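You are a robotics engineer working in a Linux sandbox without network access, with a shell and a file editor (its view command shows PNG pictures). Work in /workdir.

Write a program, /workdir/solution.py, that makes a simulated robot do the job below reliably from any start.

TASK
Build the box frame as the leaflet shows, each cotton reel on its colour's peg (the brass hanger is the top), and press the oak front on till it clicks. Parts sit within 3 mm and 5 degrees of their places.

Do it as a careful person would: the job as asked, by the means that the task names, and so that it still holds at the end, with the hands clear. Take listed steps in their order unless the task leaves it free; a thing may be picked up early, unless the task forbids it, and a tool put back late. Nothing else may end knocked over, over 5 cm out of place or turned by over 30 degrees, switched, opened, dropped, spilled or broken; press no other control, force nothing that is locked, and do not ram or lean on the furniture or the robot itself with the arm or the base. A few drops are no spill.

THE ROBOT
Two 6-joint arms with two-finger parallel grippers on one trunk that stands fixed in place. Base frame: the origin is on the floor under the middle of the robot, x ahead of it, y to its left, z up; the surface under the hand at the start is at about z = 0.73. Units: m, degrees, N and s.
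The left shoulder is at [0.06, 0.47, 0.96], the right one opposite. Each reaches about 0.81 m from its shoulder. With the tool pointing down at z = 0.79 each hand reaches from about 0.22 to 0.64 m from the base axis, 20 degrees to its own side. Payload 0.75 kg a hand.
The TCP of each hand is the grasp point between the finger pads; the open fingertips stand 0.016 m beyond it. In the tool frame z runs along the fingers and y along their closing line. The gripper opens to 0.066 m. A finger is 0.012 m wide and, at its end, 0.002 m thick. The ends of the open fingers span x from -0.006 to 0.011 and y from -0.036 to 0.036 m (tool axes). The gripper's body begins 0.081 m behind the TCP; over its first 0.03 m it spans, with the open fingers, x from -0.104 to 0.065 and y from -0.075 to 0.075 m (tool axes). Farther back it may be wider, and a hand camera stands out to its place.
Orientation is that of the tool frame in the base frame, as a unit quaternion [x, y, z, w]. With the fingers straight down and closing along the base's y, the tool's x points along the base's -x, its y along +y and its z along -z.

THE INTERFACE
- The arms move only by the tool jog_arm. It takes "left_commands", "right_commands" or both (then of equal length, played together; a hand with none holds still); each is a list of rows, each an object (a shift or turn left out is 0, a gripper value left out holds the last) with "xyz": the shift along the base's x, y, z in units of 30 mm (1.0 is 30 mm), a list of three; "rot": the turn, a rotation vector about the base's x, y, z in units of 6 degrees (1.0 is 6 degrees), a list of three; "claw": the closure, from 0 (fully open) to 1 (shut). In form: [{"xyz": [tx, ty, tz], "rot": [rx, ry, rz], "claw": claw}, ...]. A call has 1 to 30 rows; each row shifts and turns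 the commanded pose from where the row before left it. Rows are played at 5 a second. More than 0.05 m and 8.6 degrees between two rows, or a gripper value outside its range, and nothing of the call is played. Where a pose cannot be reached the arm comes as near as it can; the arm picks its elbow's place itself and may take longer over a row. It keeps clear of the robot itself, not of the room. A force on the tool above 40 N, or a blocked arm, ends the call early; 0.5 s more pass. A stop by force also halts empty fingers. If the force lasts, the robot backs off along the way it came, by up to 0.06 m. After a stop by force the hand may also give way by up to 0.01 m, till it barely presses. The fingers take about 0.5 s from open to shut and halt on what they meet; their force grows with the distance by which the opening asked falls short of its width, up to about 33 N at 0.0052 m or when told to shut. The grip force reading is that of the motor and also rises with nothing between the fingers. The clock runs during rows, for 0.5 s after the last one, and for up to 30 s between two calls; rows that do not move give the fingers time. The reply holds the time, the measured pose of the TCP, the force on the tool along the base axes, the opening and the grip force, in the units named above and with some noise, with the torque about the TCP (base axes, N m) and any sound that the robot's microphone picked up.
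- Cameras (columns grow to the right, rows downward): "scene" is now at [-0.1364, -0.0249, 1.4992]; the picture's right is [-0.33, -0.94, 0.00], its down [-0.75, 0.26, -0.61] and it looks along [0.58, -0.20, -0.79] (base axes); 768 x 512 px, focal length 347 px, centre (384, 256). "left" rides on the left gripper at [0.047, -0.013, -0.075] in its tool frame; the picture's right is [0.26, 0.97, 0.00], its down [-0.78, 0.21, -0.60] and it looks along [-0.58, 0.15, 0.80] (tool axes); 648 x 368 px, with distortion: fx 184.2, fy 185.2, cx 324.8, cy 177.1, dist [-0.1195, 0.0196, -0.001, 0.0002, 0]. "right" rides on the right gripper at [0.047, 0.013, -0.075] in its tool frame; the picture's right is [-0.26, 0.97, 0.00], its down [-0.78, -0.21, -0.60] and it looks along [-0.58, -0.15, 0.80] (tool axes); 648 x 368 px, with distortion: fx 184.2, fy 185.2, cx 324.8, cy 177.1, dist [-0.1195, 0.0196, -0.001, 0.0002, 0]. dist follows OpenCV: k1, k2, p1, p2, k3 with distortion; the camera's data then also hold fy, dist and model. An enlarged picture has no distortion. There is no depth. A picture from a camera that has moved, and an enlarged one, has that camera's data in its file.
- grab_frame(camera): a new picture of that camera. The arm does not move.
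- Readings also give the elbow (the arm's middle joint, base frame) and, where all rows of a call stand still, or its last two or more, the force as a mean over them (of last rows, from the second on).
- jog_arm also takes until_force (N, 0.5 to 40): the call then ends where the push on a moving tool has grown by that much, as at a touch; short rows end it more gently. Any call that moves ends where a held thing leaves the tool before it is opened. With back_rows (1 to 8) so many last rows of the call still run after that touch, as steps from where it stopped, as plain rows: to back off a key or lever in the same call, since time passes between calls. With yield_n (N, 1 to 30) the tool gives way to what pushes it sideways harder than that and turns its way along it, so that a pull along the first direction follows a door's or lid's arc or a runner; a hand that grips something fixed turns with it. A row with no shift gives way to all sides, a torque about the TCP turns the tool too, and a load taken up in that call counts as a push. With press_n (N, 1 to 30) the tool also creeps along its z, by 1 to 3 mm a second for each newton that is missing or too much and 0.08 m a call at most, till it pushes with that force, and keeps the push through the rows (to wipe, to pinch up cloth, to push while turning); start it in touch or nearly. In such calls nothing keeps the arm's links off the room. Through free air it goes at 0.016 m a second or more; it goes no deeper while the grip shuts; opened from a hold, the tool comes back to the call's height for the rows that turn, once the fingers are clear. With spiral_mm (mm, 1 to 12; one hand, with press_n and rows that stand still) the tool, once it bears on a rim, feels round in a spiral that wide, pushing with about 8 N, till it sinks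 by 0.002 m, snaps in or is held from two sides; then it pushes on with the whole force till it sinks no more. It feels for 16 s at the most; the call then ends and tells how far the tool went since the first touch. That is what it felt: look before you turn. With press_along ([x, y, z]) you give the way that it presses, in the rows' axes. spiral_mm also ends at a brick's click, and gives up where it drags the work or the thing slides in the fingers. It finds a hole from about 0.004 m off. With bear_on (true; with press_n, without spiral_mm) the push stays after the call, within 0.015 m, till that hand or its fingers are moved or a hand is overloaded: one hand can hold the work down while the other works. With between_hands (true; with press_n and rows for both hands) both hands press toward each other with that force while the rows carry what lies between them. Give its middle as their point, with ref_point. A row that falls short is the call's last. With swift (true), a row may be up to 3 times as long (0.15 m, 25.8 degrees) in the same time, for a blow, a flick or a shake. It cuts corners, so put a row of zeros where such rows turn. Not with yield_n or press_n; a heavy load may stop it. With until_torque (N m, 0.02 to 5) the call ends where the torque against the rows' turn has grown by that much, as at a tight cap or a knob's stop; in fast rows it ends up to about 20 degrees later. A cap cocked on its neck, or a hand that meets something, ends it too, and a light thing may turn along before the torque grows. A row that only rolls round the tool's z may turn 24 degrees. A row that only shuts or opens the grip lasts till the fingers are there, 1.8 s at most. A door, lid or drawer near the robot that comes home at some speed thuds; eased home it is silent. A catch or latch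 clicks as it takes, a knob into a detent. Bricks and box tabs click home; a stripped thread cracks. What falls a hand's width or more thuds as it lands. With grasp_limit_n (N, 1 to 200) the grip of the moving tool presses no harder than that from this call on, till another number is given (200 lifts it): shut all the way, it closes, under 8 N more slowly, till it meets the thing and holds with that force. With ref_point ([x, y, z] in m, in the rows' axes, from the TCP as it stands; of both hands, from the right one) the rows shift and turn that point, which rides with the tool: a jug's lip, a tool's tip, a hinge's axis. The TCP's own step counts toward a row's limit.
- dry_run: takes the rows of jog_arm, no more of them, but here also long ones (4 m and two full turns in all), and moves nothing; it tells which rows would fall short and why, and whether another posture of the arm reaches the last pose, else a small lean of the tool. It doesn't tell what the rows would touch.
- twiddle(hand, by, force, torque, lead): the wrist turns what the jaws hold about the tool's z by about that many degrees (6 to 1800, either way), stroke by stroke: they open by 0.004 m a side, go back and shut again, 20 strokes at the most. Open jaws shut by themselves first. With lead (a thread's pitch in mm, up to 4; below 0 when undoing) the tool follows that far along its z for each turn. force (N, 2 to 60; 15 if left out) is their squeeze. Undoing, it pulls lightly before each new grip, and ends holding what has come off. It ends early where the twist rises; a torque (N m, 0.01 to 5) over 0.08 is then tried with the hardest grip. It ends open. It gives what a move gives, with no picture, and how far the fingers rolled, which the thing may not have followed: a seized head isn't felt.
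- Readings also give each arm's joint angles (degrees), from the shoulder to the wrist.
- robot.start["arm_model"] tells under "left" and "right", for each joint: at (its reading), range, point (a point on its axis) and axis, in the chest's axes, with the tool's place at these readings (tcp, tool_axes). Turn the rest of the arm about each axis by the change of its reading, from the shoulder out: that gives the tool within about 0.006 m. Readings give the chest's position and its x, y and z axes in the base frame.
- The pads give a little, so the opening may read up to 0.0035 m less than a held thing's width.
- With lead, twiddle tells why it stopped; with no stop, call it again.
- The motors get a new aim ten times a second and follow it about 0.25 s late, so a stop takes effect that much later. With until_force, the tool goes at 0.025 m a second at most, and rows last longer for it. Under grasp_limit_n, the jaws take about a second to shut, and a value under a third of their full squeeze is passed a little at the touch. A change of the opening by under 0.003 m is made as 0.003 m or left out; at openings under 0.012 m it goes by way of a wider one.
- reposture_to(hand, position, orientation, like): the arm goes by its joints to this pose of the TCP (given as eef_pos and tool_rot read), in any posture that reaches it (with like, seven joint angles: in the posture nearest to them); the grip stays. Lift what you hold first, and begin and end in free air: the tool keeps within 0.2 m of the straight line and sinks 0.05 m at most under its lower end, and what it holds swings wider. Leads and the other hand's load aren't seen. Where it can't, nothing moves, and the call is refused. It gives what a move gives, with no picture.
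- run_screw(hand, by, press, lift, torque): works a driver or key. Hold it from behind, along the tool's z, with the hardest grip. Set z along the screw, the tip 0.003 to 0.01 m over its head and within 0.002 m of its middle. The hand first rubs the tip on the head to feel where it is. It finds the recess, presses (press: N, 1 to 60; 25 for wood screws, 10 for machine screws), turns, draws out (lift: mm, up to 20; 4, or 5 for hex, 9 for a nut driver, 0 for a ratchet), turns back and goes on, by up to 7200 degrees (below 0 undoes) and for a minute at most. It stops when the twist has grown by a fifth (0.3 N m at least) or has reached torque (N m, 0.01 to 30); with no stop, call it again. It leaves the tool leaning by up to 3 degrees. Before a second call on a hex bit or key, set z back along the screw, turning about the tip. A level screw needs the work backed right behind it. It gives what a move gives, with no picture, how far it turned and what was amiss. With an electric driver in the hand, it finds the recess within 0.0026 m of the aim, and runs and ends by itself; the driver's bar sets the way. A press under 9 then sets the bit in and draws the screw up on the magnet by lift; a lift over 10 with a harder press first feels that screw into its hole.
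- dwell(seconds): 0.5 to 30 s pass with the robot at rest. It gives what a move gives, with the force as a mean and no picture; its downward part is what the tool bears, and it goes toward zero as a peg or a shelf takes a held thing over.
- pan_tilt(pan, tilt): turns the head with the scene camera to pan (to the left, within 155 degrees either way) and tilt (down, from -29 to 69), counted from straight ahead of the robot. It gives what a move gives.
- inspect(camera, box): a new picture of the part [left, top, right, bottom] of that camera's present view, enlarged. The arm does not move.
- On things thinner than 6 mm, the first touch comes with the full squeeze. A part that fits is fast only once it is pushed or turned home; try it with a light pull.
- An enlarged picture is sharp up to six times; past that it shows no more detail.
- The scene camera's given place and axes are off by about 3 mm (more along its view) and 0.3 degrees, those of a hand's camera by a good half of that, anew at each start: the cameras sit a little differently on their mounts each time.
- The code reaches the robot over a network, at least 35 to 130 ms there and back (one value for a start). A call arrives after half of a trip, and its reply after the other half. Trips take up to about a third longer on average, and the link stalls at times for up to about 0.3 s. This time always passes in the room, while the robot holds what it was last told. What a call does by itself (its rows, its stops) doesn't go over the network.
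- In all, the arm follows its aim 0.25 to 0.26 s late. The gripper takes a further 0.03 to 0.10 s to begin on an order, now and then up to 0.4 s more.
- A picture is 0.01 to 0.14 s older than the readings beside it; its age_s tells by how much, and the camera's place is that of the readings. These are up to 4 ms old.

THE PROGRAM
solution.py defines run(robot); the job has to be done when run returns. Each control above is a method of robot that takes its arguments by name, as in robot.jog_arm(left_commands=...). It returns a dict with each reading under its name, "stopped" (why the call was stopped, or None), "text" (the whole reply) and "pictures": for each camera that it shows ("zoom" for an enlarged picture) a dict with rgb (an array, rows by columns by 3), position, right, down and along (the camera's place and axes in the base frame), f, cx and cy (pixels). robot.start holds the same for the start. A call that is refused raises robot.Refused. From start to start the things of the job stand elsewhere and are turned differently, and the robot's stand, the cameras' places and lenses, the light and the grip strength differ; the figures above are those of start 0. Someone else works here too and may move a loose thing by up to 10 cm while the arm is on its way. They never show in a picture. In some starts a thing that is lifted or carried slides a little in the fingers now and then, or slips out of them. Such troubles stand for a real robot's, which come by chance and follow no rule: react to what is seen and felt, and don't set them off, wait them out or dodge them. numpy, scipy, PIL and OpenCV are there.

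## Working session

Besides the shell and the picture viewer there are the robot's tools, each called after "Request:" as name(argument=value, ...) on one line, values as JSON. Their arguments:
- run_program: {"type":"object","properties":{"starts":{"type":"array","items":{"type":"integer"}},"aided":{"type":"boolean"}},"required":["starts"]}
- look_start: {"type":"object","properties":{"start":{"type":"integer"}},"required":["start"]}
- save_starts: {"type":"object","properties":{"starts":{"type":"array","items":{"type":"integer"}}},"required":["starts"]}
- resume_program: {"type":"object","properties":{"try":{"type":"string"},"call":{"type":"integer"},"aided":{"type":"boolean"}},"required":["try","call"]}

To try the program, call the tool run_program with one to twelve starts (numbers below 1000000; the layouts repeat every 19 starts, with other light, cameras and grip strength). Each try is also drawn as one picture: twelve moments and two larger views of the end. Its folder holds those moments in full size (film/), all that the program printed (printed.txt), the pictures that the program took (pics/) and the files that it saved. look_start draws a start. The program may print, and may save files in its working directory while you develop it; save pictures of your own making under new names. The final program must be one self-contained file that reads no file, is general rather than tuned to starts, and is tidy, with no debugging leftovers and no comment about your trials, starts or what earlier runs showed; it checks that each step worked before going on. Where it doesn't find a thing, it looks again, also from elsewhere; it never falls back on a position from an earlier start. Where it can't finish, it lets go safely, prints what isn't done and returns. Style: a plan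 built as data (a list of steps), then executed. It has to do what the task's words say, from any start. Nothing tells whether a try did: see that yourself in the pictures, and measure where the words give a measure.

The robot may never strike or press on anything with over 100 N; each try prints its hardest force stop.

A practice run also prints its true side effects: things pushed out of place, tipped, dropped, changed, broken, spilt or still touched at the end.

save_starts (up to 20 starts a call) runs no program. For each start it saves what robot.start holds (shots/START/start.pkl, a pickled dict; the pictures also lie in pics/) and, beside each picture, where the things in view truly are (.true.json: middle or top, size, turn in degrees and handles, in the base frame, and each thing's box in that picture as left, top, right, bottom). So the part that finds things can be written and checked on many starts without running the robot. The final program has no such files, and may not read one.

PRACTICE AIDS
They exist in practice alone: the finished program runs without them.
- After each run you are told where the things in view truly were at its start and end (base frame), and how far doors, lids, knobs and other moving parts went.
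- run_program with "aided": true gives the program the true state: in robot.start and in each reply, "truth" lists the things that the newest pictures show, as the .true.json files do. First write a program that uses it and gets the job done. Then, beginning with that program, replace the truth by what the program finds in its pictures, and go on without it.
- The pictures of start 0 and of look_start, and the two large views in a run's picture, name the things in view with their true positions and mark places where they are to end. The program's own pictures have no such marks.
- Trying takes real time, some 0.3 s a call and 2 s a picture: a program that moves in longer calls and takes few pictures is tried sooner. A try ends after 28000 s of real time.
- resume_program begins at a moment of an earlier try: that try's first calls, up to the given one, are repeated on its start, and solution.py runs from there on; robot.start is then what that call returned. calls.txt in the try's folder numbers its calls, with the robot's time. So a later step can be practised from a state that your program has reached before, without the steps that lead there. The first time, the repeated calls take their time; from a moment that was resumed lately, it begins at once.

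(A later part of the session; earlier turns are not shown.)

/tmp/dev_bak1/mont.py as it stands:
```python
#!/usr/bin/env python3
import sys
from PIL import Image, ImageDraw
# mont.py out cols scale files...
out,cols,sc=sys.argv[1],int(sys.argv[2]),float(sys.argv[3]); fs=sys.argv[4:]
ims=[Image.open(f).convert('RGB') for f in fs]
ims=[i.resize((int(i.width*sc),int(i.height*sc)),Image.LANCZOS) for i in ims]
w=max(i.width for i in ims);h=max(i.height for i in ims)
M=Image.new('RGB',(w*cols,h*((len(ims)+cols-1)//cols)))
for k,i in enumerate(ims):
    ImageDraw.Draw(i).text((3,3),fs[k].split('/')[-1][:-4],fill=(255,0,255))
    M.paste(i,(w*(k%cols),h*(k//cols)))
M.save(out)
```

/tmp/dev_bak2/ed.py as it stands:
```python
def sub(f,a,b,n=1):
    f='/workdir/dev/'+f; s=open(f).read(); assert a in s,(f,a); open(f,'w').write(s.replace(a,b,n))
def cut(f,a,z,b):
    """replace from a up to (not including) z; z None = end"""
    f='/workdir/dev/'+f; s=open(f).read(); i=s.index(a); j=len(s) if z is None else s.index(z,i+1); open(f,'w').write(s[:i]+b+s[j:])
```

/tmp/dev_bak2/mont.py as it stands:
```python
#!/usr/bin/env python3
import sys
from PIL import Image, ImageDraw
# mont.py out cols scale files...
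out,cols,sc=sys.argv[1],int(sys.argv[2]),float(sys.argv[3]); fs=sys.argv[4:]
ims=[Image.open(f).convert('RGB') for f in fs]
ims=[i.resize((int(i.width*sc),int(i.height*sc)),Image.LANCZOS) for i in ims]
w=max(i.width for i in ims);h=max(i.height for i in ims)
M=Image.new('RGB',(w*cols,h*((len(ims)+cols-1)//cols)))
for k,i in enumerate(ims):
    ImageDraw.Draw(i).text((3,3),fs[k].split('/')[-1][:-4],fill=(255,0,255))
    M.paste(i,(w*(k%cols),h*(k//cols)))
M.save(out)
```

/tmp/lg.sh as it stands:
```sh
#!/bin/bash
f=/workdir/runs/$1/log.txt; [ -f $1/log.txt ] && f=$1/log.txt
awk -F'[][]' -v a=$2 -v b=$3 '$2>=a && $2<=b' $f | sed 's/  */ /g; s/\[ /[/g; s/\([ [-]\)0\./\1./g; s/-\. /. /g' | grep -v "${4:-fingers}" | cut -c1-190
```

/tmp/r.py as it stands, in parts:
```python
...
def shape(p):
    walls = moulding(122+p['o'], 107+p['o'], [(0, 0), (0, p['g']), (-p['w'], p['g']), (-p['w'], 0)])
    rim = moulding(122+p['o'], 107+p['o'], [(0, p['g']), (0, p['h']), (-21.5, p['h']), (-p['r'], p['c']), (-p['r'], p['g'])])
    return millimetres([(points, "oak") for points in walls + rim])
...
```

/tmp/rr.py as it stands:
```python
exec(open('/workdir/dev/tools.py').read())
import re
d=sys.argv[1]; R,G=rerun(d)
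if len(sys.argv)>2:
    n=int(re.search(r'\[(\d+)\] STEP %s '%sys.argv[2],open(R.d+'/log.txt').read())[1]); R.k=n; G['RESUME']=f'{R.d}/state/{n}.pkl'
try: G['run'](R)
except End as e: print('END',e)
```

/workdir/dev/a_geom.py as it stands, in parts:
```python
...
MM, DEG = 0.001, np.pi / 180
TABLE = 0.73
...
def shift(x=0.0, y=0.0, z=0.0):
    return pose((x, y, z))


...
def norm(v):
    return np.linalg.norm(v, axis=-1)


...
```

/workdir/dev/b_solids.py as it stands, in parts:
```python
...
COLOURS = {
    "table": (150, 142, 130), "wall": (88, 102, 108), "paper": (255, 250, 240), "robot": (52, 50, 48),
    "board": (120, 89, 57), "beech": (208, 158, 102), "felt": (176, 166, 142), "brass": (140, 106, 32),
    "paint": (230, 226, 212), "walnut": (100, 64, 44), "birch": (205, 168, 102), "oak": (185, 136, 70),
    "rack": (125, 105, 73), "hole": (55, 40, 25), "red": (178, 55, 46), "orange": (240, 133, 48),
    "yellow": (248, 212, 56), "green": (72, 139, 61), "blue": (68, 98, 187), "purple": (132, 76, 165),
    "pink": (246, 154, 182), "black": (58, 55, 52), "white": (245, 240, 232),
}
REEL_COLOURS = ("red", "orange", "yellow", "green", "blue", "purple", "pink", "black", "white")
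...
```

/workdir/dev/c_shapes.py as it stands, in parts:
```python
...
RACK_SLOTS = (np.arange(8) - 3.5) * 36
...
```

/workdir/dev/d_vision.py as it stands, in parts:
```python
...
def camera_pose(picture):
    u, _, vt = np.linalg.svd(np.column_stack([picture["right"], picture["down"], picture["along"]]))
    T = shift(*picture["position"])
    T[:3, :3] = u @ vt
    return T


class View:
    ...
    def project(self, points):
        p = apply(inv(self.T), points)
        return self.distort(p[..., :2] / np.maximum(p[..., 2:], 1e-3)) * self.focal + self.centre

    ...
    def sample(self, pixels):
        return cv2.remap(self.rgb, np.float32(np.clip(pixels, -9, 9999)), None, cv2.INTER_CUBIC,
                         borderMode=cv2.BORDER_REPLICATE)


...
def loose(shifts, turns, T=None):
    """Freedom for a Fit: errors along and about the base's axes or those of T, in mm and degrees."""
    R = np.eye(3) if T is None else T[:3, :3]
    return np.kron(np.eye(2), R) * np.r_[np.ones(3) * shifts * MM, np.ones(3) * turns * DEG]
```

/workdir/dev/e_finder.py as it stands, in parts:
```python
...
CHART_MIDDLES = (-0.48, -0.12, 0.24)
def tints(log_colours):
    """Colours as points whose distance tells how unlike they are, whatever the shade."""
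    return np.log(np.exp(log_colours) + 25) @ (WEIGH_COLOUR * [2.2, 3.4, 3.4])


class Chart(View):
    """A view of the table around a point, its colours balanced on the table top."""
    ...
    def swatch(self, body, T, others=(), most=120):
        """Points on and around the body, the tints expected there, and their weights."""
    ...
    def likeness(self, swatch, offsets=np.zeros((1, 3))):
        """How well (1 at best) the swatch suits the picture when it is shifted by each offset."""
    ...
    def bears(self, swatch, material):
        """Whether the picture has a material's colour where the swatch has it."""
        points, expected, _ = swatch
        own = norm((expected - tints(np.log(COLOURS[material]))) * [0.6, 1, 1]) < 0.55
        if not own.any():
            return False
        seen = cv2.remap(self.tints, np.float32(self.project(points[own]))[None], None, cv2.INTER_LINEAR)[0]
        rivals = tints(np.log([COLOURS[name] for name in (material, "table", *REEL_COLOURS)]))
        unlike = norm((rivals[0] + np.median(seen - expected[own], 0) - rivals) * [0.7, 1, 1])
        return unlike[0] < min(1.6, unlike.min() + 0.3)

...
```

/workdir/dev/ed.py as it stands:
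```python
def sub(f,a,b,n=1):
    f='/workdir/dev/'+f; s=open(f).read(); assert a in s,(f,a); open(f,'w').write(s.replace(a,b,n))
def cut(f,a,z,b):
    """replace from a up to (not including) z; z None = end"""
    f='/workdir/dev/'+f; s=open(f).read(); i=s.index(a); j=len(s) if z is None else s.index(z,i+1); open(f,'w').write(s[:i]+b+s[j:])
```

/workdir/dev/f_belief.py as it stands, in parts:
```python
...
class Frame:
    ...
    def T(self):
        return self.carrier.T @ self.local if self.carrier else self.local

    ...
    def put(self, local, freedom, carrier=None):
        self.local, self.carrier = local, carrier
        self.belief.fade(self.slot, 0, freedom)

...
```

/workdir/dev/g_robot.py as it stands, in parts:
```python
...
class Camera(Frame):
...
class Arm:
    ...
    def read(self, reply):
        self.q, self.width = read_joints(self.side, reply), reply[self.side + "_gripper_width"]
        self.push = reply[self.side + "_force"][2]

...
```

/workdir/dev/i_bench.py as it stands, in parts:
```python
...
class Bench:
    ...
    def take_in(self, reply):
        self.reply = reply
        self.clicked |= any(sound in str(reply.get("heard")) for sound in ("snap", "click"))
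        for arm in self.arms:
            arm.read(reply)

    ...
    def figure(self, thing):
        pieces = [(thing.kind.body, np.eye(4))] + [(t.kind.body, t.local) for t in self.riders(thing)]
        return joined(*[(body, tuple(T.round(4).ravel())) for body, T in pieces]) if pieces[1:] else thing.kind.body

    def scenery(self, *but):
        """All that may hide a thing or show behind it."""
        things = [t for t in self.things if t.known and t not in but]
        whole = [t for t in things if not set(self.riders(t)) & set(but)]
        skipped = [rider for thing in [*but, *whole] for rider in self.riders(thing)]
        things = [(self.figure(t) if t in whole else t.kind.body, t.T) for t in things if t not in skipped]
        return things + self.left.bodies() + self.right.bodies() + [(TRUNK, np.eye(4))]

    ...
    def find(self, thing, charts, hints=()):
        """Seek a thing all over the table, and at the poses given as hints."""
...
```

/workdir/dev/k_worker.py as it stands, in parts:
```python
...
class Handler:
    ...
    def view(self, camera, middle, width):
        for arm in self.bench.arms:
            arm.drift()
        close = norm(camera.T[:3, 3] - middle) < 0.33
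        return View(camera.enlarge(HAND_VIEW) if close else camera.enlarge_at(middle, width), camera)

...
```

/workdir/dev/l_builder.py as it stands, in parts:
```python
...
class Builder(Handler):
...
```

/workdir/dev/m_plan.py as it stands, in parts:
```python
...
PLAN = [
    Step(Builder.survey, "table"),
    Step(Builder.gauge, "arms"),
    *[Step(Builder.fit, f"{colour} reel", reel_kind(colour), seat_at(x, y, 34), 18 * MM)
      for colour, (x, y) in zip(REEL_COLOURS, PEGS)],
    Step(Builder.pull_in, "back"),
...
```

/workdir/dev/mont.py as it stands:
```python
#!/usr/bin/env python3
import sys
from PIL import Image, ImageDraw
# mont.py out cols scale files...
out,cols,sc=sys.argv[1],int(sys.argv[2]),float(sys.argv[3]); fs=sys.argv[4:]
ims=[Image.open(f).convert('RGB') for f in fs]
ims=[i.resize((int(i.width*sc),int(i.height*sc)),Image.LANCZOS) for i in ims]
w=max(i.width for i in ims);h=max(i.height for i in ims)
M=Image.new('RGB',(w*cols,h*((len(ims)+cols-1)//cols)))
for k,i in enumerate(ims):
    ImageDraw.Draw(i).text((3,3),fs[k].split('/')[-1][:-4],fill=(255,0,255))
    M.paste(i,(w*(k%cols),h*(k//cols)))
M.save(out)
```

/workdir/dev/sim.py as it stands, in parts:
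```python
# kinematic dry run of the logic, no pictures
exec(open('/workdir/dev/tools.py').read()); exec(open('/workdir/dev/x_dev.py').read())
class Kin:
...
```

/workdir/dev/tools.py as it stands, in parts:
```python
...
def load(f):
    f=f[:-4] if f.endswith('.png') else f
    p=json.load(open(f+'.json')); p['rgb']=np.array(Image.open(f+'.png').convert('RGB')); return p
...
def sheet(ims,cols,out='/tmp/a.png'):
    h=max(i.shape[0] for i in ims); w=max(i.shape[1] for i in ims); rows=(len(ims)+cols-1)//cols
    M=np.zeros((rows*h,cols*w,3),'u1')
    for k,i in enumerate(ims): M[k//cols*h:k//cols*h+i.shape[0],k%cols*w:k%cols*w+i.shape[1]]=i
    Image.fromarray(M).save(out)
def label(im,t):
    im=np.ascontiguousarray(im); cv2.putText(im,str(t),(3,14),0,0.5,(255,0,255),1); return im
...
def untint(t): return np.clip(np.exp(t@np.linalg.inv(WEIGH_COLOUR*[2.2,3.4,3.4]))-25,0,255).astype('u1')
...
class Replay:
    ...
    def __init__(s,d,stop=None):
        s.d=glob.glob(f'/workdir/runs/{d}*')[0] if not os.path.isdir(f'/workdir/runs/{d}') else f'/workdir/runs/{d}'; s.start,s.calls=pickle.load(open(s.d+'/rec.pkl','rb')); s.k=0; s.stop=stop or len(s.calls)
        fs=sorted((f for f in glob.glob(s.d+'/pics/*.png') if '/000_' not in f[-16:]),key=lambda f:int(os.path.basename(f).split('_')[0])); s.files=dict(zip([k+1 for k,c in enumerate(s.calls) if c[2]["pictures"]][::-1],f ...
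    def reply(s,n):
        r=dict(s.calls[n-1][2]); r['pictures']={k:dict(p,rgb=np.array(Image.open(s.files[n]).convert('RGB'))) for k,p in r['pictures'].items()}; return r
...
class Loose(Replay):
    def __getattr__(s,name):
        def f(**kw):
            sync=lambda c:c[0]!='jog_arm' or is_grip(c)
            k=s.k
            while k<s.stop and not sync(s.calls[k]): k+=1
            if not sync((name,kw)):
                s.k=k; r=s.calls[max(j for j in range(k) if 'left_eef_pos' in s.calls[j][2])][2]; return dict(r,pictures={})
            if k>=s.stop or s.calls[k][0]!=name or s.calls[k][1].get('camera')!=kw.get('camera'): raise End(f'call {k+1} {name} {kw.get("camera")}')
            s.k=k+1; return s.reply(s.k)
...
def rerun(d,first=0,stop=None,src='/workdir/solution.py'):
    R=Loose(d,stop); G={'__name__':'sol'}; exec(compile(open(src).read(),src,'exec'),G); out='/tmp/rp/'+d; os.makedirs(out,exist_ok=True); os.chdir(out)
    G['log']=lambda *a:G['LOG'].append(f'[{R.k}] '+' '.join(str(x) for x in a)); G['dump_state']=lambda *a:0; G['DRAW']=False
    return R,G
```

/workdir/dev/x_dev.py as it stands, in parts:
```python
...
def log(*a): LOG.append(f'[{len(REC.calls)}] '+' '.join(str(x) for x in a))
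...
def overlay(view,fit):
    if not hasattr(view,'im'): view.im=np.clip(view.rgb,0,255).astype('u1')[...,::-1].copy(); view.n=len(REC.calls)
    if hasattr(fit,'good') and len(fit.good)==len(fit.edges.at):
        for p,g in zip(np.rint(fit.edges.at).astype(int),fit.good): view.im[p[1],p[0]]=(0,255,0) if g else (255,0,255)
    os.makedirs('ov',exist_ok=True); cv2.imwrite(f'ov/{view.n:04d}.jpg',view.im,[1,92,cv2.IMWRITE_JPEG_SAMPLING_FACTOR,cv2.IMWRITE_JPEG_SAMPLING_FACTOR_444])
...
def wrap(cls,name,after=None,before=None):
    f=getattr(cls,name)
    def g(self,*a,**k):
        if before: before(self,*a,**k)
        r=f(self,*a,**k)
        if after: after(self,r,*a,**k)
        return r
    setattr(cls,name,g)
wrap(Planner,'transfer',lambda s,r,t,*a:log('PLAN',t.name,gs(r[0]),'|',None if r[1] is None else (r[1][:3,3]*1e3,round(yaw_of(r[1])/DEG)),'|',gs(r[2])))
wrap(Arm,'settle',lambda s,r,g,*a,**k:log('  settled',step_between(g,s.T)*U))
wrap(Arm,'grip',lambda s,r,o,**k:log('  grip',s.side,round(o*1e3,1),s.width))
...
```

```bash
cd /workdir; cat > /tmp/f1.py <<'EOF'
exec(open('/workdir/dev/tools.py').read())
R,G=rerun('031_start104',stop=22)
C=G['Chart']; ob=C.bears
def bears(self,swatch,material):
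    r=ob(self,swatch,material)
    if material in('yellow','orange'):
        points, expected, _ = swatch
        own = norm((expected - tints(np.log(COLOURS[material]))) * [0.6, 1, 1]) < 0.55
        if own.any():
            seen = cv2.remap(self.tints, np.float32(self.project(points[own]))[None], None, cv2.INTER_LINEAR)[0]
            rivals = tints(np.log([COLOURS[name] for name in (material, "table", *REEL_COLOURS)]))
            d=np.median(seen - expected[own], 0); unlike = norm((rivals[0] + d - rivals) * [0.7, 1, 1])
            if unlike[0]<3: print(R.k,material,points.mean(0)*1e3,r,self.likeness(swatch),d,unlike[:5],np.median(self.sample(self.project(points[own])[None])[0],0))
    return r
C.bears=bears
try: G['run'](R)
except End as e: print('END',e)
EOF
python /tmp/f1.py; python dev/mont.py /tmp/a.png 1 1 runs/031_start104/pics/007_zoom.png
```

```text
8 yellow [ 340.5 -294.7  743.6] False [0.7] [-0.3 -1.7  0.9] [2.  3.  4.6 2.3 2. ] [238.8 224.5  91.6]
8 yellow [ 402.3 -372.2  743.3] False [0.7] [-0.2 -0.8  2.3] [2.4 3.3 3.1 1.1 2.4] [234.1 150.1  67.3]
8 yellow [ 340.4 -294.6  743.6] False [0.8] [ 0.2 -1.6  0.9] [1.8 3.2 4.7 2.2 1.8] [238.8 224.3  90.2]
8 orange [ 402.3 -372.2  743.3] True [0.8] [ 0.2 -1.1  0.2] [1.1 3.3 3.1 1.1 2.4] [234.1 150.2  67.3]
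8 orange [ 340.6 -294.8  743.6] False [0.7] [ 0.1 -2.  -1.1] [2.3 3.  4.6 2.3 2. ] [238.8 224.5  91.2]
8 orange [ 340.5 -294.7  743.6] False [0.7] [ 0.6 -1.8 -1.2] [2.2 3.2 4.7 2.2 1.8] [238.8 224.2  90.7]
11 yellow [ 340.5 -294.6  743.6] False [0.7] [-0.2 -1.7  0.9] [2.  3.  4.6 2.3 2. ] [239.  224.4  91.6]
12 yellow [ 328.  -300.2  745.3] False [0.6] [-0.1 -2.4  1.1] [2.7 2.4 4.6 2.9 2.7] [254.6 254.5 126.2]
15 yellow [ 340.5 -294.6  743.6] False [0.8] [ 0.2 -1.6  0.9] [1.8 3.2 4.7 2.2 1.8] [238.7 224.   90.7]
16 yellow [ 349.5 -304.6  744.8] False [0.7] [-0.2 -2.   0.8] [2.1 2.9 4.8 2.6 2.1] [254.9 252.7 107.3]
20 yellow [ 340.5 -294.6  743.6] False [0.8] [-0.3 -1.7  0.9] [1.9 3.  4.6 2.3 1.9] [238.7 223.1  89.7]
20 yellow [ 340.5 -294.5  743.6] False [0.8] [ 0.2 -1.5  0.8] [1.7 3.2 4.7 2.2 1.7] [238.4 222.8  88.8]
20 TROUBLE step 0 Lost the yellow reel is not where it was survey seek
calls 24 real 34 cpu 36
END call 23 pan_tilt None
```

View /tmp/a.png

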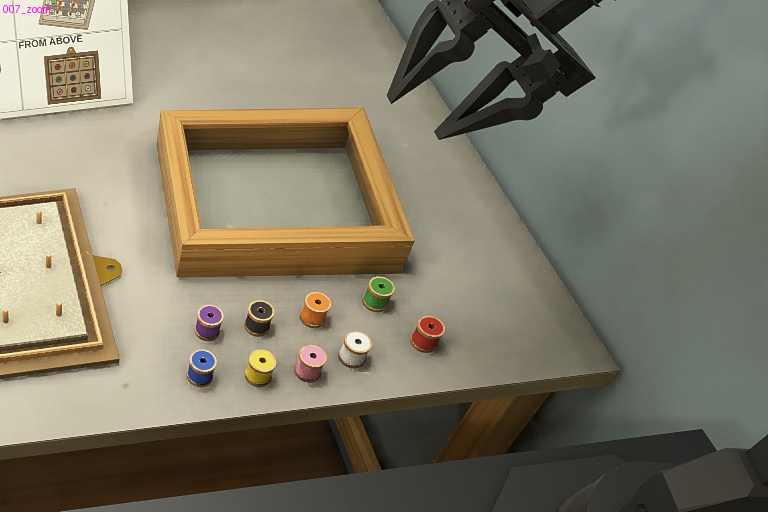

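```bash
cd /workdir; cat > /tmp/f2.py <<'EOF'
exec(open('/workdir/dev/tools.py').read())
class Cam: 
    def __init__(s,p): s.T=camera_pose(p)
out={}
for d in sorted(glob.glob('/workdir/runs/03[01]_*')+glob.glob('/workdir/runs/02[0-5]_*')):
    name=os.path.basename(d)
    if name.split('start')[1] in [k.split('start')[1] for k in out]: continue
    try: R=Replay(name)
    except Exception as e: continue
    n=[k+1 for k,c in enumerate(R.calls) if c[0]=='inspect'][:3]
    if len(n)<3: continue
    w=Builder(R,PLAN); b=w.bench; b.take_in([c[2] for c in R.calls[:n[0]] if 'left_eef_pos' in c[2]][-1])
    ps=[R.reply(k)['pictures']['zoom'] for k in n]
    b.head=Camera(R,b.belief,'scene',ps[0],camera_pose(ps[0]),loose((3,3,5),.3))
    charts=[Chart(p,b.head,np.array([.47,y,TABLE])) for p,y in zip(ps,CHART_MIDDLES)]
    strips=w.parts[9:17]
    for strip, y in zip(strips, RACK_SLOTS): strip.put(shift(0, y * MM, 6 * MM + strip.kind.body.high[2]), loose(1,1), b.rack)
    res={}
    for t in [b.back,b.rack,*w.parts[::-1]]:
        if t.known: continue
        b.find(t,charts)
        if not t.known and 'yellow' in t.name: t.put(shift(.3405,-.2945,.744),loose(1,1))
        if not t.known: print(name,'missing',t.name); continue
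        ch=min(charts,key=lambda c:abs(c.middle[1]-t.T[1,3])); points,expected,_=sw=ch.swatch(b.figure(t),t.T,b.scenery(t),1500); m=t.kind.mark
        own = norm((expected - tints(np.log(COLOURS[m]))) * [0.6, 1, 1]) < 0.55
        seen = cv2.remap(ch.tints, np.float32(ch.project(points[own]))[None], None, cv2.INTER_LINEAR)[0]
        res[m]=np.median(seen-expected[own],0)+tints(np.log(COLOURS[m]))
    out[name]=res
pickle.dump(out,open('/tmp/cols.pkl','wb'))
EOF
time python /tmp/f2.py; cat > /tmp/f3.py <<'EOF'
exec(open('/workdir/dev/tools.py').read())
out=pickle.load(open('/tmp/cols.pkl','rb')); print(len(out))
for m in ('brass','rack','oak',*REEL_COLOURS):
    X=np.array([r[m] for r in out.values() if m in r]); names=[m,*[n for n in("table",*REEL_COLOURS) if n!=m]]; riv=tints(np.log([COLOURS[n] for n in names]))
    D=norm((X[:,None]-riv)*[.7,1,1]); mid=(X.min(0)+X.max(0))/2; k=(D[:,1:]-D[:,:1]).min(0)
    print(m,COLOURS[m],'mean',untint(X.mean(0)),'mid',untint(mid),'sd',X.std(0),'max',D[:,0].max().round(2),'margin',k.min().round(2),names[1+k.argmin()])
EOF
python /tmp/f3.py
```

```text
Still running in the background as job /tmp/bash_jobs.1000/6c1e4418b65c (pid 6604).
```

```bash
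cat /tmp/bash_jobs.1000/6c1e4418b65c/stdout /tmp/bash_jobs.1000/6c1e4418b65c/stderr; top -bn1 | head -12; ls -d /workdir/runs/03[01]_* /workdir/runs/02[0-5]_* | wc -l
```

```text
top - 12:46:14 up  4:40,  0 users,  load average: 1.16, 1.43, 3.06
Tasks: 83 total, 2 running, 81 sleep, 0 d-sleep, 0 stopped, 0 zombie
%Cpu(s): 75.6 us,  4.4 sy,  0.0 ni, 17.8 id,  0.0 wa,  0.0 hi,  0.0 si,  2.2 st 
MiB Mem :   3984.7 total,   3115.4 free,    717.6 used,    405.6 buff/cache     
MiB Swap:      0.0 total,      0.0 free,      0.0 used.   3267.1 avail Mem 

  PID USER      PR  NI    VIRT    RES    SHR S  %CPU  %MEM     TIME+ COMMAND
 6607 agent     20   0  877752 414764  51732 R 158.0  10.2  10:18.12 python3.13
    1 root      10 -10   66688  14224  10196 S   0.0   0.3   1:33.98 process_a+
    2 root      20   0       0      0      0 S   0.0   0.0   0:00.00 kthreadd
    3 root      20   0       0      0      0 S   0.0   0.0   0:00.00 pool_work+
    4 root       0 -20       0      0      0 I   0.0   0.0   0:00.00 kworker/R+
39
```

```bash
cat /tmp/bash_jobs.1000/6c1e4418b65c/stdout /tmp/bash_jobs.1000/6c1e4418b65c/stderr; cat /workdir/dev/par.py | head -20
```

```text
030_start66 missing back
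030_start66 missing rack
031_start100 missing back
031_start100 missing rack
031_start101 missing back
031_start101 missing rack
031_start102 missing back
031_start102 missing rack
031_start103 missing back
031_start103 missing rack
031_start104 missing back
031_start104 missing rack
031_start105 missing back
031_start105 missing rack
031_start106 missing back
031_start106 missing rack
031_start107 missing back
031_start107 missing rack
031_start108 missing back
031_start108 missing rack
031_start109 missing back
031_start109 missing rack
031_start110 missing back
031_start110 missing rack
031_start111 missing back
031_start111 missing rack
32
brass (140, 106, 32) mean [123  92  31] mid [123  95  39] sd [0.19 0.46 0.27] max 2.23 margin -0.42 table
rack (125, 105, 73) mean [86 72 51] mid [85 72 50] sd [0.21 0.04 0.02] max 0.75 margin 0.39 black
oak (185, 136, 70) mean [198 144  81] mid [203 148  83] sd [0.11 0.07 0.03] max 0.43 margin 1.56 orange
red (178, 55, 46) mean [175  57  46] mid [177  58  47] sd [0.08 0.12 0.1 ] max 0.47 margin 2.43 pink
orange (240, 133, 48) mean [242 135  52] mid [231 135  55] sd [0.09 0.21 0.07] max 1.11 margin 1.31 yellow
yellow (248, 212, 56) mean [234 198  57] mid [204 178  58] sd [0.23 0.32 0.18] max 1.87 margin 0.34 orange
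green (72, 139, 61) mean [ 81 146  66] mid [ 85 152  70] sd [0.12 0.08 0.08] max 0.52 margin 2.62 table
blue (68, 98, 187) mean [ 61  81 147] mid [ 61  81 147] sd [0.19 0.18 0.05] max 0.86 margin 1.87 black
purple (132, 76, 165) mean [114  68 134] mid [113  67 133] sd [0.24 0.08 0.12] max 0.79 margin 1.11 pink
pink (246, 154, 182) mean [252 154 176] mid [240 149 167] sd [0.12 0.07 0.09] max 0.38 margin 1.23 table
black (58, 55, 52) mean [72 64 57] mid [71 63 56] sd [0.16 0.1  0.03] max 0.58 margin 0.18 table
white (245, 240, 232) mean [255 243 230] mid [255 246 233] sd [0.1  0.05 0.02] max 0.3 margin 0.38 table

real	15m2.562s
user	15m33.031s
sys	0m35.553s
# parametric shapes for measuring
def back_parts(P):
    g=lambda k:P[k]
    parts=[(slabs((122,107,0),(122,107,g('bz'))),'board'),
      (slabs((g('px'),g('px')-15,g('bz')),(g('px'),g('px')-15,g('pz')-g('pc')),(g('px')-g('pc'),g('px')-15-g('pc'),g('pz'))),'felt')]
    parts+=[(p,'beech') for p in moulding(100,85,[(g('ri'),g('bz')),(g('ri'),g('rz')-g('c1z')),(g('ri')+g('c1'),g('rz')),(g('ro')-g('c2'),g('rz')),(g('ro'),g('rz')-g('c2z')),(g('ro'),g('bz'))])]
    parts+=[(lathe([(g('pr'),g('pz')),(g('pr'),g('ph')-g('pt')),(g('pr2'),g('ph'))],i*g('dx'),j*g('dy'),16),'beech') for i in(-1,0,1) for j in (-1,0,1)]
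    parts.append((lathe([(g('hr'),0),(g('hr'),g('hz'))],0,g('hy'),16)+block(-g('hw'),g('hw'),106,107,0,g('hz')),'brass'))
    return millimetres(parts)
BACK0=dict(bz=8,px=94.5,pz=18,pc=1.0,ri=3.55,ro=7.8,rz=17.2,c1=1.5,c1z=1.0,c2=0.3,c2z=0.6,pr=2.95,pr2=1.7,ph=36,pt=2.2,dx=65,dy=55,hr=14,hy=122.7,hz=1.2,hw=22.3)
def finger_parts(P,sg):
    g=lambda k:P[k]
    pts=[(x,sg*y,z) for x,y,z in [(g('x0'),0,16),(g('x1'),0,16),(g('x0'),g('t0'),16),(g('x1'),g('t0'),16),(g('X0'),g('i'),-40),(g('X1'),g('i'),-40),(g('X2'),g('t1'),-40),(g('X3'),g('t1'),-40)]]
    return millimetres([(pts,'robot')])
FING0=dict(x0=-3,x1=3,t0=2,X0=-24,X1=24,t1=22,X2=-20,X3=20,i=0)
def plate(outline,t):
    return [(p[0],s*(t/2-(p[2] if len(p)>2 else 0)),p[1]) for p in outline for s in (-1,1)]
def mir(o): return [(-p[0],)+tuple(p[1:]) for p in o]
def strip_parts(P):
    g=lambda k:P[k]; H=g('H')/2; t=g('t'); B=g('B')/2; L=g('L')/2; s=g('s'); w=g('w'); fx=g('fx'); fz=g('fz')
```

```bash
cd /workdir; python - <<'EOF'
exec(open('/workdir/dev/ed.py').read())
sub('b_solids.py','"yellow": (248, 212, 56)','"yellow": (228, 198, 62)')
sub('b_solids.py','"orange": (240, 133, 48)','"orange": (238, 135, 53)')
sub('b_solids.py','"black": (58, 55, 52)','"black": (68, 62, 56)')
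sub('b_solids.py','"blue": (68, 98, 187), "purple": (132, 76, 165)','"blue": (63, 86, 160), "purple": (120, 71, 144)')
sub('b_solids.py','"green": (72, 139, 61)','"green": (80, 146, 66)')
sub('e_finder.py','min(1.6, unlike','min(2.2, unlike')
EOF
python /tmp/f3.py; python - <<'EOF'
exec(open('/workdir/dev/tools.py').read())
out=pickle.load(open('/tmp/cols.pkl','rb'))
print([(k[2:].replace('start',''),round(float(norm((r['brass']-tints(np.log(COLOURS['brass'])))*[.7,1,1])),1)) for k,r in out.items() if 'brass' in r])
EOF
for s in 107 111; do n=$(grep TROUBLE runs/031_start$s/log.txt | head -1 | awk -F'[][]' '{print $2}'); /tmp/lg.sh 031_start$s $((n-28)) $((n+1)) "fingers\|obs back\|obs rack"; echo; done
```

```text
32
brass (140, 106, 32) mean [123  92  31] mid [123  95  39] sd [0.19 0.46 0.27] max 2.23 margin -0.44 black
rack (125, 105, 73) mean [86 72 51] mid [85 72 50] sd [0.21 0.04 0.02] max 0.75 margin 0.17 black
oak (185, 136, 70) mean [198 144  81] mid [203 148  83] sd [0.11 0.07 0.03] max 0.43 margin 1.27 orange
red (178, 55, 46) mean [175  57  46] mid [177  58  47] sd [0.08 0.12 0.1 ] max 0.47 margin 2.43 orange
orange (238, 135, 53) mean [242 135  52] mid [231 135  55] sd [0.09 0.21 0.07] max 0.81 margin 1.12 yellow
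yellow (228, 198, 62) mean [234 198  57] mid [204 178  58] sd [0.23 0.32 0.18] max 1.21 margin 0.83 orange
green (80, 146, 66) mean [ 81 146  66] mid [ 85 152  70] sd [0.12 0.08 0.08] max 0.32 margin 2.81 table
blue (63, 86, 160) mean [ 61  81 147] mid [ 61  81 147] sd [0.19 0.18 0.05] max 0.53 margin 2.23 purple
purple (120, 71, 144) mean [114  68 134] mid [113  67 133] sd [0.24 0.08 0.12] max 0.47 margin 1.44 pink
pink (246, 154, 182) mean [252 154 176] mid [240 149 167] sd [0.12 0.07 0.09] max 0.38 margin 1.23 table
black (68, 62, 56) mean [72 64 57] mid [71 63 56] sd [0.16 0.1  0.03] max 0.33 margin 0.38 table
white (245, 240, 232) mean [255 243 230] mid [255 246 233] sd [0.1  0.05 0.02] max 0.3 margin 0.38 table
[('0_20', 0.3), ('0_21', 0.3), ('0_22', 0.6), ('0_27', 0.5), ('0_28', 0.5), ('0_31', 0.3), ('0_32', 0.4), ('0_34', 0.3), ('0_36', 0.3), ('0_38', 1.2), ('1_5', 0.3), ('2_39', 0.7), ('2_40', 0.3), ('2_41', 0.5), ('2_46', 0.5), ('2_51', 0.2), ('2_53', 2.2), ('2_55', 0.3), ('2_57', 1.0)]
[541] obs lower long divider True l.59n76|l.59n76 [.1 . . . . . ]
[541] settled [.5 .6 1.7 . -.1 -.1]
[544] grip left .0 .0039
[549] obs lower long divider True s.79n13 r.90n143 l.66n40|s.79n13 r.90n146 l.66n40|r.90n144 s.66n9- l.68n40|l.63n43 s.79n13 r.88n142 [. .4 .8 .6 -.5 .3]
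[551] settled [.5 . 3.1 .1 . -.1]
[554] obs lower long divider True s.38n6- r.23n47- l.53n31|s.62n10- r.86n131 l.70n42|r.86n131 s.39n6- l.70n42|l.65n42 s.54n8- r.83n129 [-.8 .2 -3.2 .4 4.4 .3]
[559] settled [.2 .1 1.9 -.1 -.1 . ]
[564] LOWER -.3 [-.1 -.4 -.3 -.5 -.3 .1] [-1.9, 1.3, 7.1]
[565] grip left 13.9 .0137
[569] obs lower long divider True s.33n12- r.54n69 l.45n42|s.44n17 r.79n66 l.68n42|r.82n69 s.23n5- l.66n40|l.50n44 s.57n16 r.57n58 [1.1 . -4.1 .5 .4 . ]
[569] MISFIT confirm lower long divider 5.0 [1. .1 -4.1 .5 .4 . ]
[569] TROUBLE step 17 Trouble the lower long divider sits badly fit confirm
[570] grip left 24.0 .0238

[453] grip left .0 .0037
[459] obs lower long divider True s.92n122 r.58n62- l.40n26-|s.92n122 r.58n62- l.38n25-|r.58n62 s.90n120 l.50n31-|l.86n108 s.30n37- r.13n16- [. -.3 -.1 -1.1 -.3 .3]
[461] settled [.3 -.9 2. -.2 -.1 . ]
[464] obs lower long divider True s.87n119 r.59n61 l.39n25-|s.87n119 r.58n61 l.46n29-|r.58n60 s.86n118 l.55n34-|l.76n39 s.12n18- r.14n15- [.1 .1 .2 . .2 -.1]
[470] settled [-.5 -.1 2. -.2 .2 .4]
[475] LOWER -1.0 [-.6 1.1 -1. -.1 .3 .3] [-8.6, 14.3, 6.9]
[476] grip left 15.7 .0158
[480] obs lower long divider True s.73n107 r.47n48 l.41n34-|s.73n107 r.55n48 l.42n35-|r.44n60 s.73n107 l.42n36-|l.75n181 s.69n98 r.51n43 [1.2 2. -.8 5. .2 -.1]
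[480] MISFIT confirm lower long divider 3.8 [1.3 2. -.7 5. .2 -.1]
[480] TROUBLE step 17 Trouble the lower long divider sits badly fit confirm
[481] grip left 25.8 .0257
```

```bash
cd /workdir; python dev/mont.py /tmp/a.png 3 0.75 runs/031_start107/ov/056[7-9].jpg runs/031_start111/ov/04{78,79,80}.jpg
```

```text
Traceback (most recent call last):
  File "/workdir/dev/mont.py", line 6, in <module>
    ims=[Image.open(f).convert('RGB') for f in fs]
         ~~~~~~~~~~^^^
FileNotFoundError: [Errno 2] No such file or directory: 'runs/031_start111/ov/0478.jpg'
```

View /tmp/a.png

```text
The path /tmp/a.png does not exist. Please provide a valid path.
```

```bash
cd /workdir; python - <<'EOF'
exec(open('/workdir/dev/ed.py').read())
sub('x_dev.py',".copy(); view.n=len(REC.calls)",".copy()")
sub('x_dev.py',"wrap(Arm,'settle'","wrap(View,'__init__',lambda s,*a:setattr(s,'n',getattr(REC.r,'k',0) if type(REC.r).__name__=='Loose' else len(REC.calls)))\nwrap(Arm,'settle'")
EOF
cat > /tmp/pp.py <<'EOF'
exec(open('/workdir/dev/tools.py').read())
ims=[]; H=int(os.environ.get('H',380))
for a in sys.argv[1:]:
    if 'start' in a: R=Replay(a); continue
    im=np.array(Image.open(R.files[int(a)]).convert('RGB')); ims.append(label(cv2.resize(im,(im.shape[1]*H//im.shape[0],H),interpolation=cv2.INTER_AREA),a))
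C=int(os.environ.get('C',3)); sheet([np.hstack(ims[i:i+C]) for i in range(0,len(ims),C)],1)
EOF
python /tmp/pp.py 031_start107 567 568 569 031_start111 478 479 480
```

```text
(no output)
```

View /tmp/a.png

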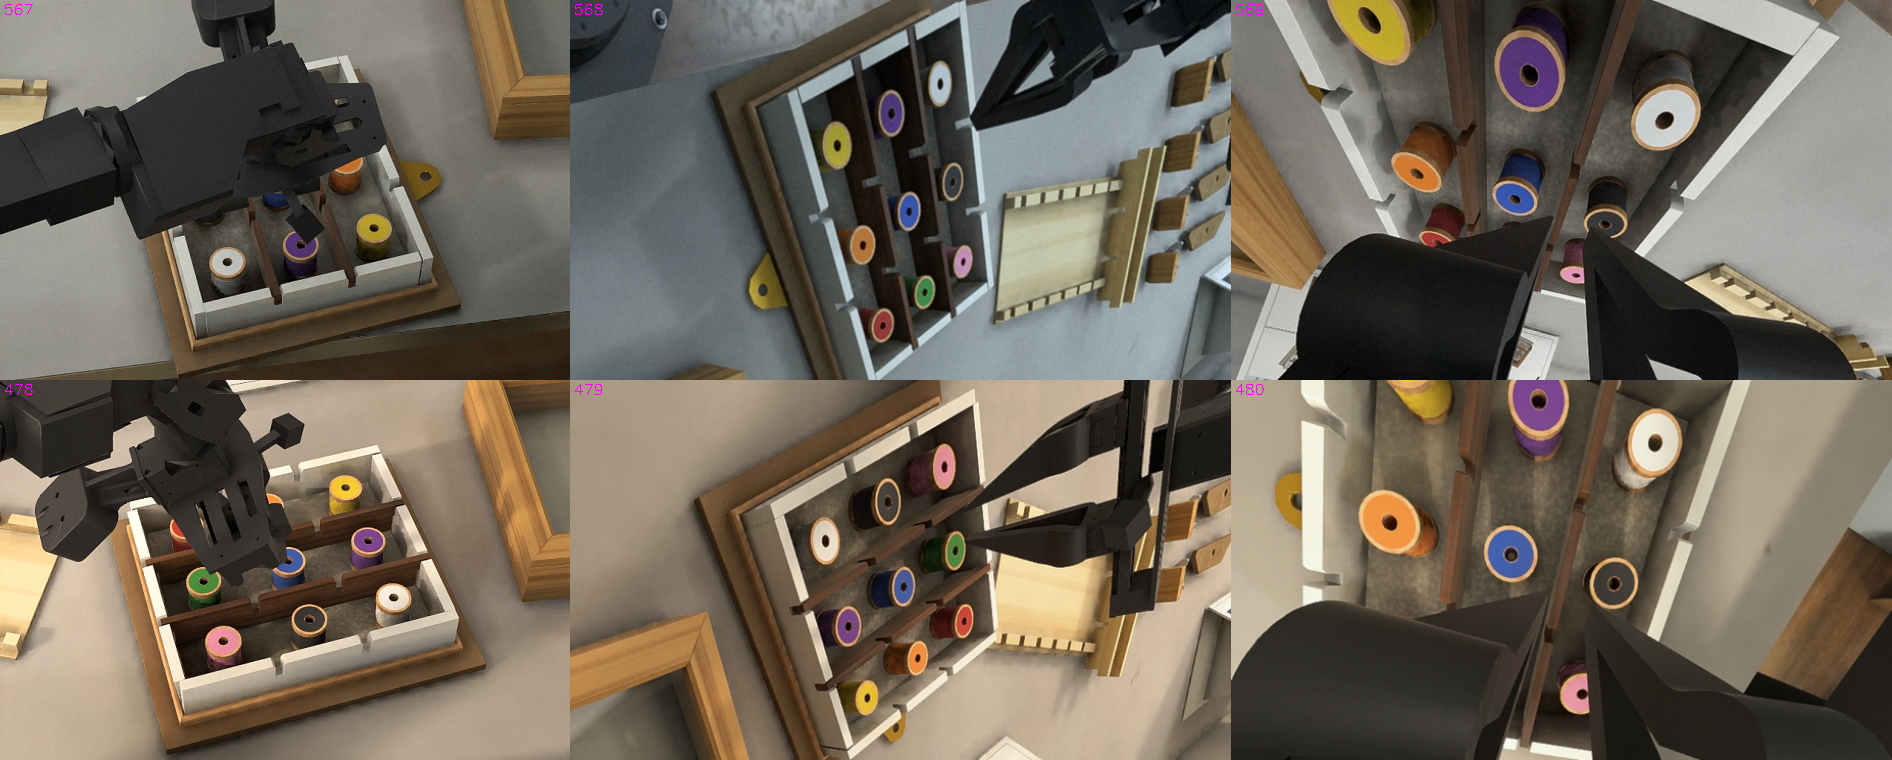

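```bash
cd /workdir; cat > /tmp/st.py <<'EOF'
import sys,glob,re,pickle,numpy as np
vec=lambda l:np.array(re.findall(r'\[([-\d. e+]+)\]',l)[1].split(),float)
for d in sorted(sum([glob.glob(f'/workdir/runs/{a}*') for a in sys.argv[1:]],[])):
    step='';ev=[];held=False
    for l in open(d+'/log.txt'):
        n=l[1:l.index(']')] if l[0]=='[' else ''
        if 'STEP' in l: step=l.split()[2]
        if ' grip ' in l: held=l.split()[3]=='0.0' or held and last!=l.split()[2]; last=l.split()[2] if l.split()[3]=='0.0' else locals().get('last')
        if 'LOWER' in l and float(l.split()[2])>2.5: ev.append(f'{step}@{n}:L{float(l.split()[2]):.0f}')
        if ' obs ' in l and int(step)>1:
            v=vec(l)
            if 'False' in l: ev.append(f'{step}@{n}:F-'+l.split()[2])
            elif int(step)<20 and step!='11' and (np.linalg.norm(v[:3])>3 or np.linalg.norm(v[3:])>4.5): ev.append(f"{step}@{n}:{'H' if held else 'J'}{np.linalg.norm(v[:3]):.0f}/{np.linalg.norm(v[3:]):.0f}"+(l.split()[2] if l.split()[2] in('back','rack','oak') else ''))
        if '  >' in l and 'snap' not in l and 'mean' not in l: ev.append(f'{step}@{n}:'+l[l.index('>'):].strip()[:60])
    S,C=pickle.load(open(d+'/rec.pkl','rb')); F=[(max(np.linalg.norm(c[2][h+'_force']) for h in('left','right')),k+1) for k,c in enumerate(C) if 'left_force' in c[2]]
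    print(d.split('/')[-1],'F%.0f@%d'%max(F),' '.join(ev))
EOF
python /tmp/st.py 031
```

```text
031_start100 F28@688 15@375:J5/0rack 21@690:F-back
031_start101 F29@371 16@457:H4/3 19@554:H7/6 21@731:F-back
031_start102 F26@680 16@396:J4/0rack
031_start103 F31@354 2@55:L18 5@153:L17 10@287:F-white 10@319:L17 10@324:H1/5 14@454:L9 18@634:L14
031_start104 F22@167 
031_start105 F29@321 2@32:F-oak 3@90:L17
031_start106 F28@669 16@422:F-upper
031_start107 F31@505 8@240:L18 17@554:H3/4 17@569:J4/1
031_start108 F27@339 3@86:L18 16@450:H2/6 16@452:H2/5
031_start109 F26@206 
031_start110 F27@39 5@138:L18 19@557:H3/1 22@735:F-oak
031_start111 F29@452 17@480:J2/5
```

```bash
cd /workdir; /tmp/lg.sh 031_start100 372 386 ; echo; /tmp/lg.sh 031_start102 393 402; echo; /tmp/lg.sh 031_start106 416 432;echo; /tmp/lg.sh 031_start101 549 556;  python /tmp/pp.py 031_start100 375 031_start102 396 031_start106 422
```

```text
[372] obs back True s.82n630 r.92n569 l.76n183 [. .1 -.1 . . . ]
[372] obs left lining True s.00n99 r.82n65 l.81n68 [-.7 .6 .1 -.1 -.1 .3]
[372] MISFIT confirm left lining 1.3 [-.7 .6 .1 -.1 -.1 .3]
[372] STEP 15 fit right lining
[372] PLAN right lining left c0.1 tip[45. . 3.] lean30 cam180 | (array([360., ., 930.]), 100) | right c0.0 tip[-15. . 3.] lean20 cam-0
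[375] obs rack True s.29n207-|s.74n440 [-1.1 4.7 . . . -.4]
[376] obs rack True l.79n580|l.80n583 [.2 -.2 . . . . ]
[376] obs right lining True l.94n120 [-.2 -.1 . -.2 . . ]
[377] settled [-.3 1.1 .8 .2 -.3 -.2]
[378] obs rack True l.80n542 [.1 -.1 . . . . ]
[378] obs right lining True l.94n91 [. -.1 .1 -.1 . . ]
[378] settled [-.3 1.1 1. .2 -.3 -.2]
[380] grip left .0 .0068
[385] obs right lining True s.73n88 r.87n102 l.79n58|s.73n88 r.87n102 l.75n57|r.88n102 s.76n88 l.75n57|l.76n58 s.78n88 r.87n101 [-.2 . . -.4 .1 .1]
[385] MISFIT hand_over right lining 3.9 [-.1 1.1 -2.8 -.8 -.5 -.2]

[393] obs back True s.83n391 l.76n433 r.75n76|s.83n390 l.76n435 r.81n72|l.76n434 s.83n390 r.82n69|r.76n73 s.83n389 l.76n434 [-.1 -.1 .1 . . . ]
[393] obs right lining True s.98n97 l.88n69 r.90n76 [.1 -.1 . .2 . .1]
[393] MISFIT confirm right lining .4 [.1 -.1 . .2 . .2]
[393] STEP 16 fit upper long divider
[393] PLAN upper long divider left c0.2 tip[15. . 4.] lean30 cam180 | None | left c0.3 tip[15. . 4.] lean30 cam180
[396] obs rack True s.39n272-|s.85n494 [-.8 3.6 . . . .1]
[397] obs rack True l.72n534|l.73n536 [.2 -.3 . . . . ]
[397] obs upper long divider True l.60n85|l.60n84 [.1 -.1 . .2 . .1]
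[398] settled [.1 .1 -.2 . . .2]
[399] obs rack True l.73n434|l.73n438 [.1 . . . . . ]
[399] obs upper long divider True l.50n58|l.50n58 [. . . . . -.]
[399] settled [. .1 -.1 . . .2]
[402] grip left .0 .0038

[417] obs back True s.91n518 r.78n477 l.62n92|s.91n517 r.77n474 l.62n92|r.77n472 s.91n517 l.62n92|l.59n88 s.91n516 r.77n476 [.1 .1 .1 . . -.1]
[417] obs right lining True s.61n51 r.00n50 l.78n63|s.68n55 r.98n50 l.81n83|r.00n51 s.71n55 l.77n76|l.82n67 s.70n54 r.95n49 [.2 .5 .2 -.1 -.1 -.1]
[417] MISFIT confirm right lining .7 [.2 .5 .2 -.1 -.1 -.1]
[417] STEP 16 fit upper long divider
[417] PLAN upper long divider left c0.6 tip[60. . 4.] lean30 cam180 | None | left c1.7 tip[60. . 4.] lean30 cam180
[419] obs rack True s.70n434|s.72n440 [. . . . . -.]
[420] obs rack True l.78n547|l.78n544 [.4 -.3 . . . . ]
[420] obs upper long divider True l.60n71|l.55n64 [-.5 .9 . .8 . -.4]
[421] settled [.4 .8 -1.3 -.1 -.1 .1]
[422] obs rack True l.78n443|l.78n444 [.2 -.1 . . . . ]
[422] obs upper long divider False l.34n37-|l.37n41- [. . . . . .]
[423] obs upper long divider True s.59n110|s.58n109 [.2 -.2 . -.1 . .2]
[423] settled [.2 .5 -.2 -.1 -.1 -.1]
[425] grip left .0 .0037
[431] obs back True s.95n141 r.80n238 l.82n171 [-.1 .1 . . . . ]
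[431] obs upper long divider True s.76n29 r.84n131 l.46n34-|s.83n31 r.84n131 l.37n28-|r.82n132 s.52n21- l.38n29-|l.61n46 s.83n31 r.69n109 [-.2 -.7 .5 -1.2 -.3 .4]
[432] settled [-.9 -1. -1.1 -.4 . . ]

[554] obs right short divider True s.63n89 r.46n39 l.41n25-|s.96n109 r.90n69 l.52n34-|r.92n70 s.91n107 l.55n35-|l.53n34 s.95n108 r.90n69 [1.2 -.3 -7.1 -.3 -6.2 .2]
[554] MISFIT hand_over right short divider 17.8 [3.4 .4 -7.3 -.3 -6.3 .4]
```

View /tmp/a.png

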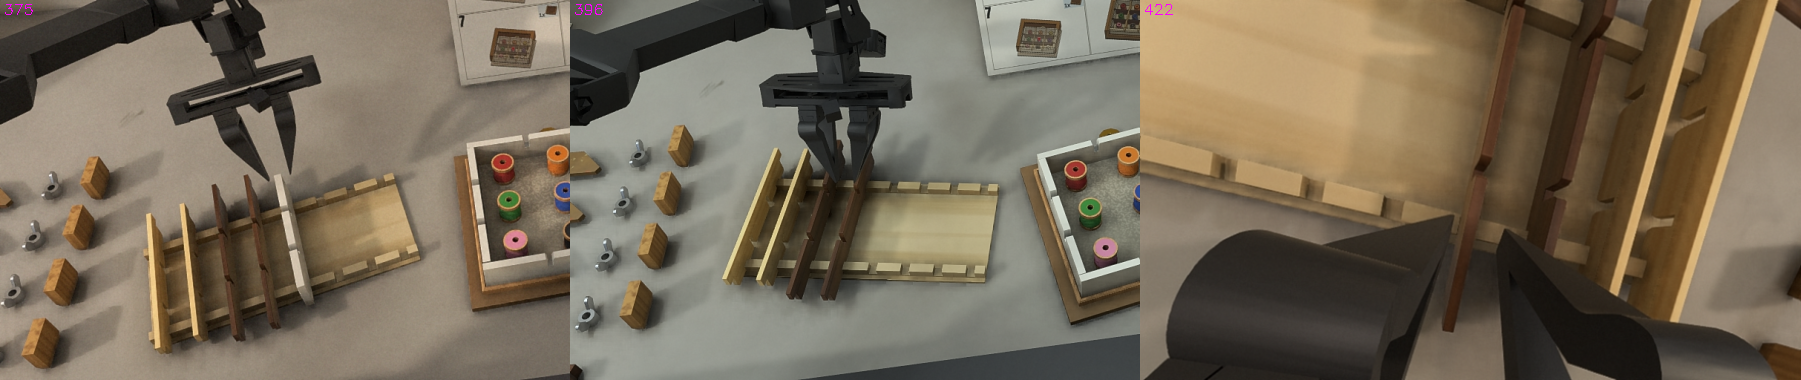

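```bash
cd /workdir; export OMP_NUM_THREADS=1; python /tmp/rr.py 030_start46 >/dev/null; cat > /tmp/st2.py <<'EOF'
import sys,glob,re,pickle,numpy as np
vec=lambda l:np.array(re.findall(r'\[([-\d. e+]+)\]',l)[1].split(),float)
for d in sys.argv[1:]:
    step='';ev=[];held=False
    for l in open(d+'/log.txt'):
        n=l[1:l.index(']')] if l[0]=='[' else ''
        if 'STEP' in l: step=l.split()[2]; name=' '.join(l.split()[4:])
        if ' grip ' in l: held=l.split()[3]=='0.0' or held and last!=l.split()[2]; last=l.split()[2] if l.split()[3]=='0.0' else locals().get('last')
        if ' obs '+name in l and held and int(step)<20:
            v=vec(l)
            if np.linalg.norm(v[:3])>1.9 or abs(v[4])>2.5 and int(step)>10: ev.append(f"{step}@{n}:{v[0]:.0f},{v[2]:.0f}/{v[4]:.0f}")
    print(d.split('/')[-1],' '.join(ev))
EOF
python /tmp/st2.py /tmp/rp/030_start46 runs/031*
```

```text
030_start46 
031_start100 
031_start101 2@47:-1,-1/-0 14@379:-0,-2/0 16@457:1,-3/-3 19@554:1,-7/-6
031_start102 19@525:1,2/-0
031_start103 17@569:-0,-2/1
031_start104 
031_start105 
031_start106 
031_start107 17@554:-1,-3/4
031_start108 16@450:-1,-0/-2 18@538:-1,-2/0 19@586:0,-2/-0
031_start109 
031_start110 19@544:2,-0/-1 19@557:-2,-3/1
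031_start111 
```

```bash
cd /workdir; python - <<'EOF'
import json,glob
f=sorted(glob.glob('shots/0/**/*scene*.true.json',recursive=True))[0]; d=json.load(open(f)); 
d=d if isinstance(d,list) else d.get('things',d)
print(d[1]); print(d[9])
EOF
grep -h -i "left the\|leaves\|slip" runs/0*/log.txt | grep -v TOW | cut -c1-220 | sort | uniq | head -5
```

```text
{'name': 'long lining strip', 'centre': [0.426, 0.07, 0.757], 'size': [0.206, 0.008, 0.042], 'yaw': -3.0, 'tilt': 0, 'foot_top_z': [0.736, 0.778], 'box': [271, 246, 286, 319]}
{'name': 'red cotton reel', 'centre': [0.352, -0.586, 0.744], 'size': [0.026, 0.026, 0.028], 'yaw': -100.0, 'tilt': 0, 'foot_top_z': [0.73, 0.758], 'box': [508, 233, 520, 247]}
[108]   > stopped in row 1 (right hand): the held thing left the tool; the commanded pose is now the measured one
[170]   > stopped in row 3 (right hand): the held thing left the tool; the commanded pose is now the measured one
[207]   > stopped in row 3 (right hand): the held thing left the tool; the commanded pose is now the measured one
[47]   > stopped in row 4 (right hand): the held thing left the tool; the commanded pose is now the measured one
[56]   > stopped in row 3 (right hand): the held thing left the tool; the commanded pose is now the measured one
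```

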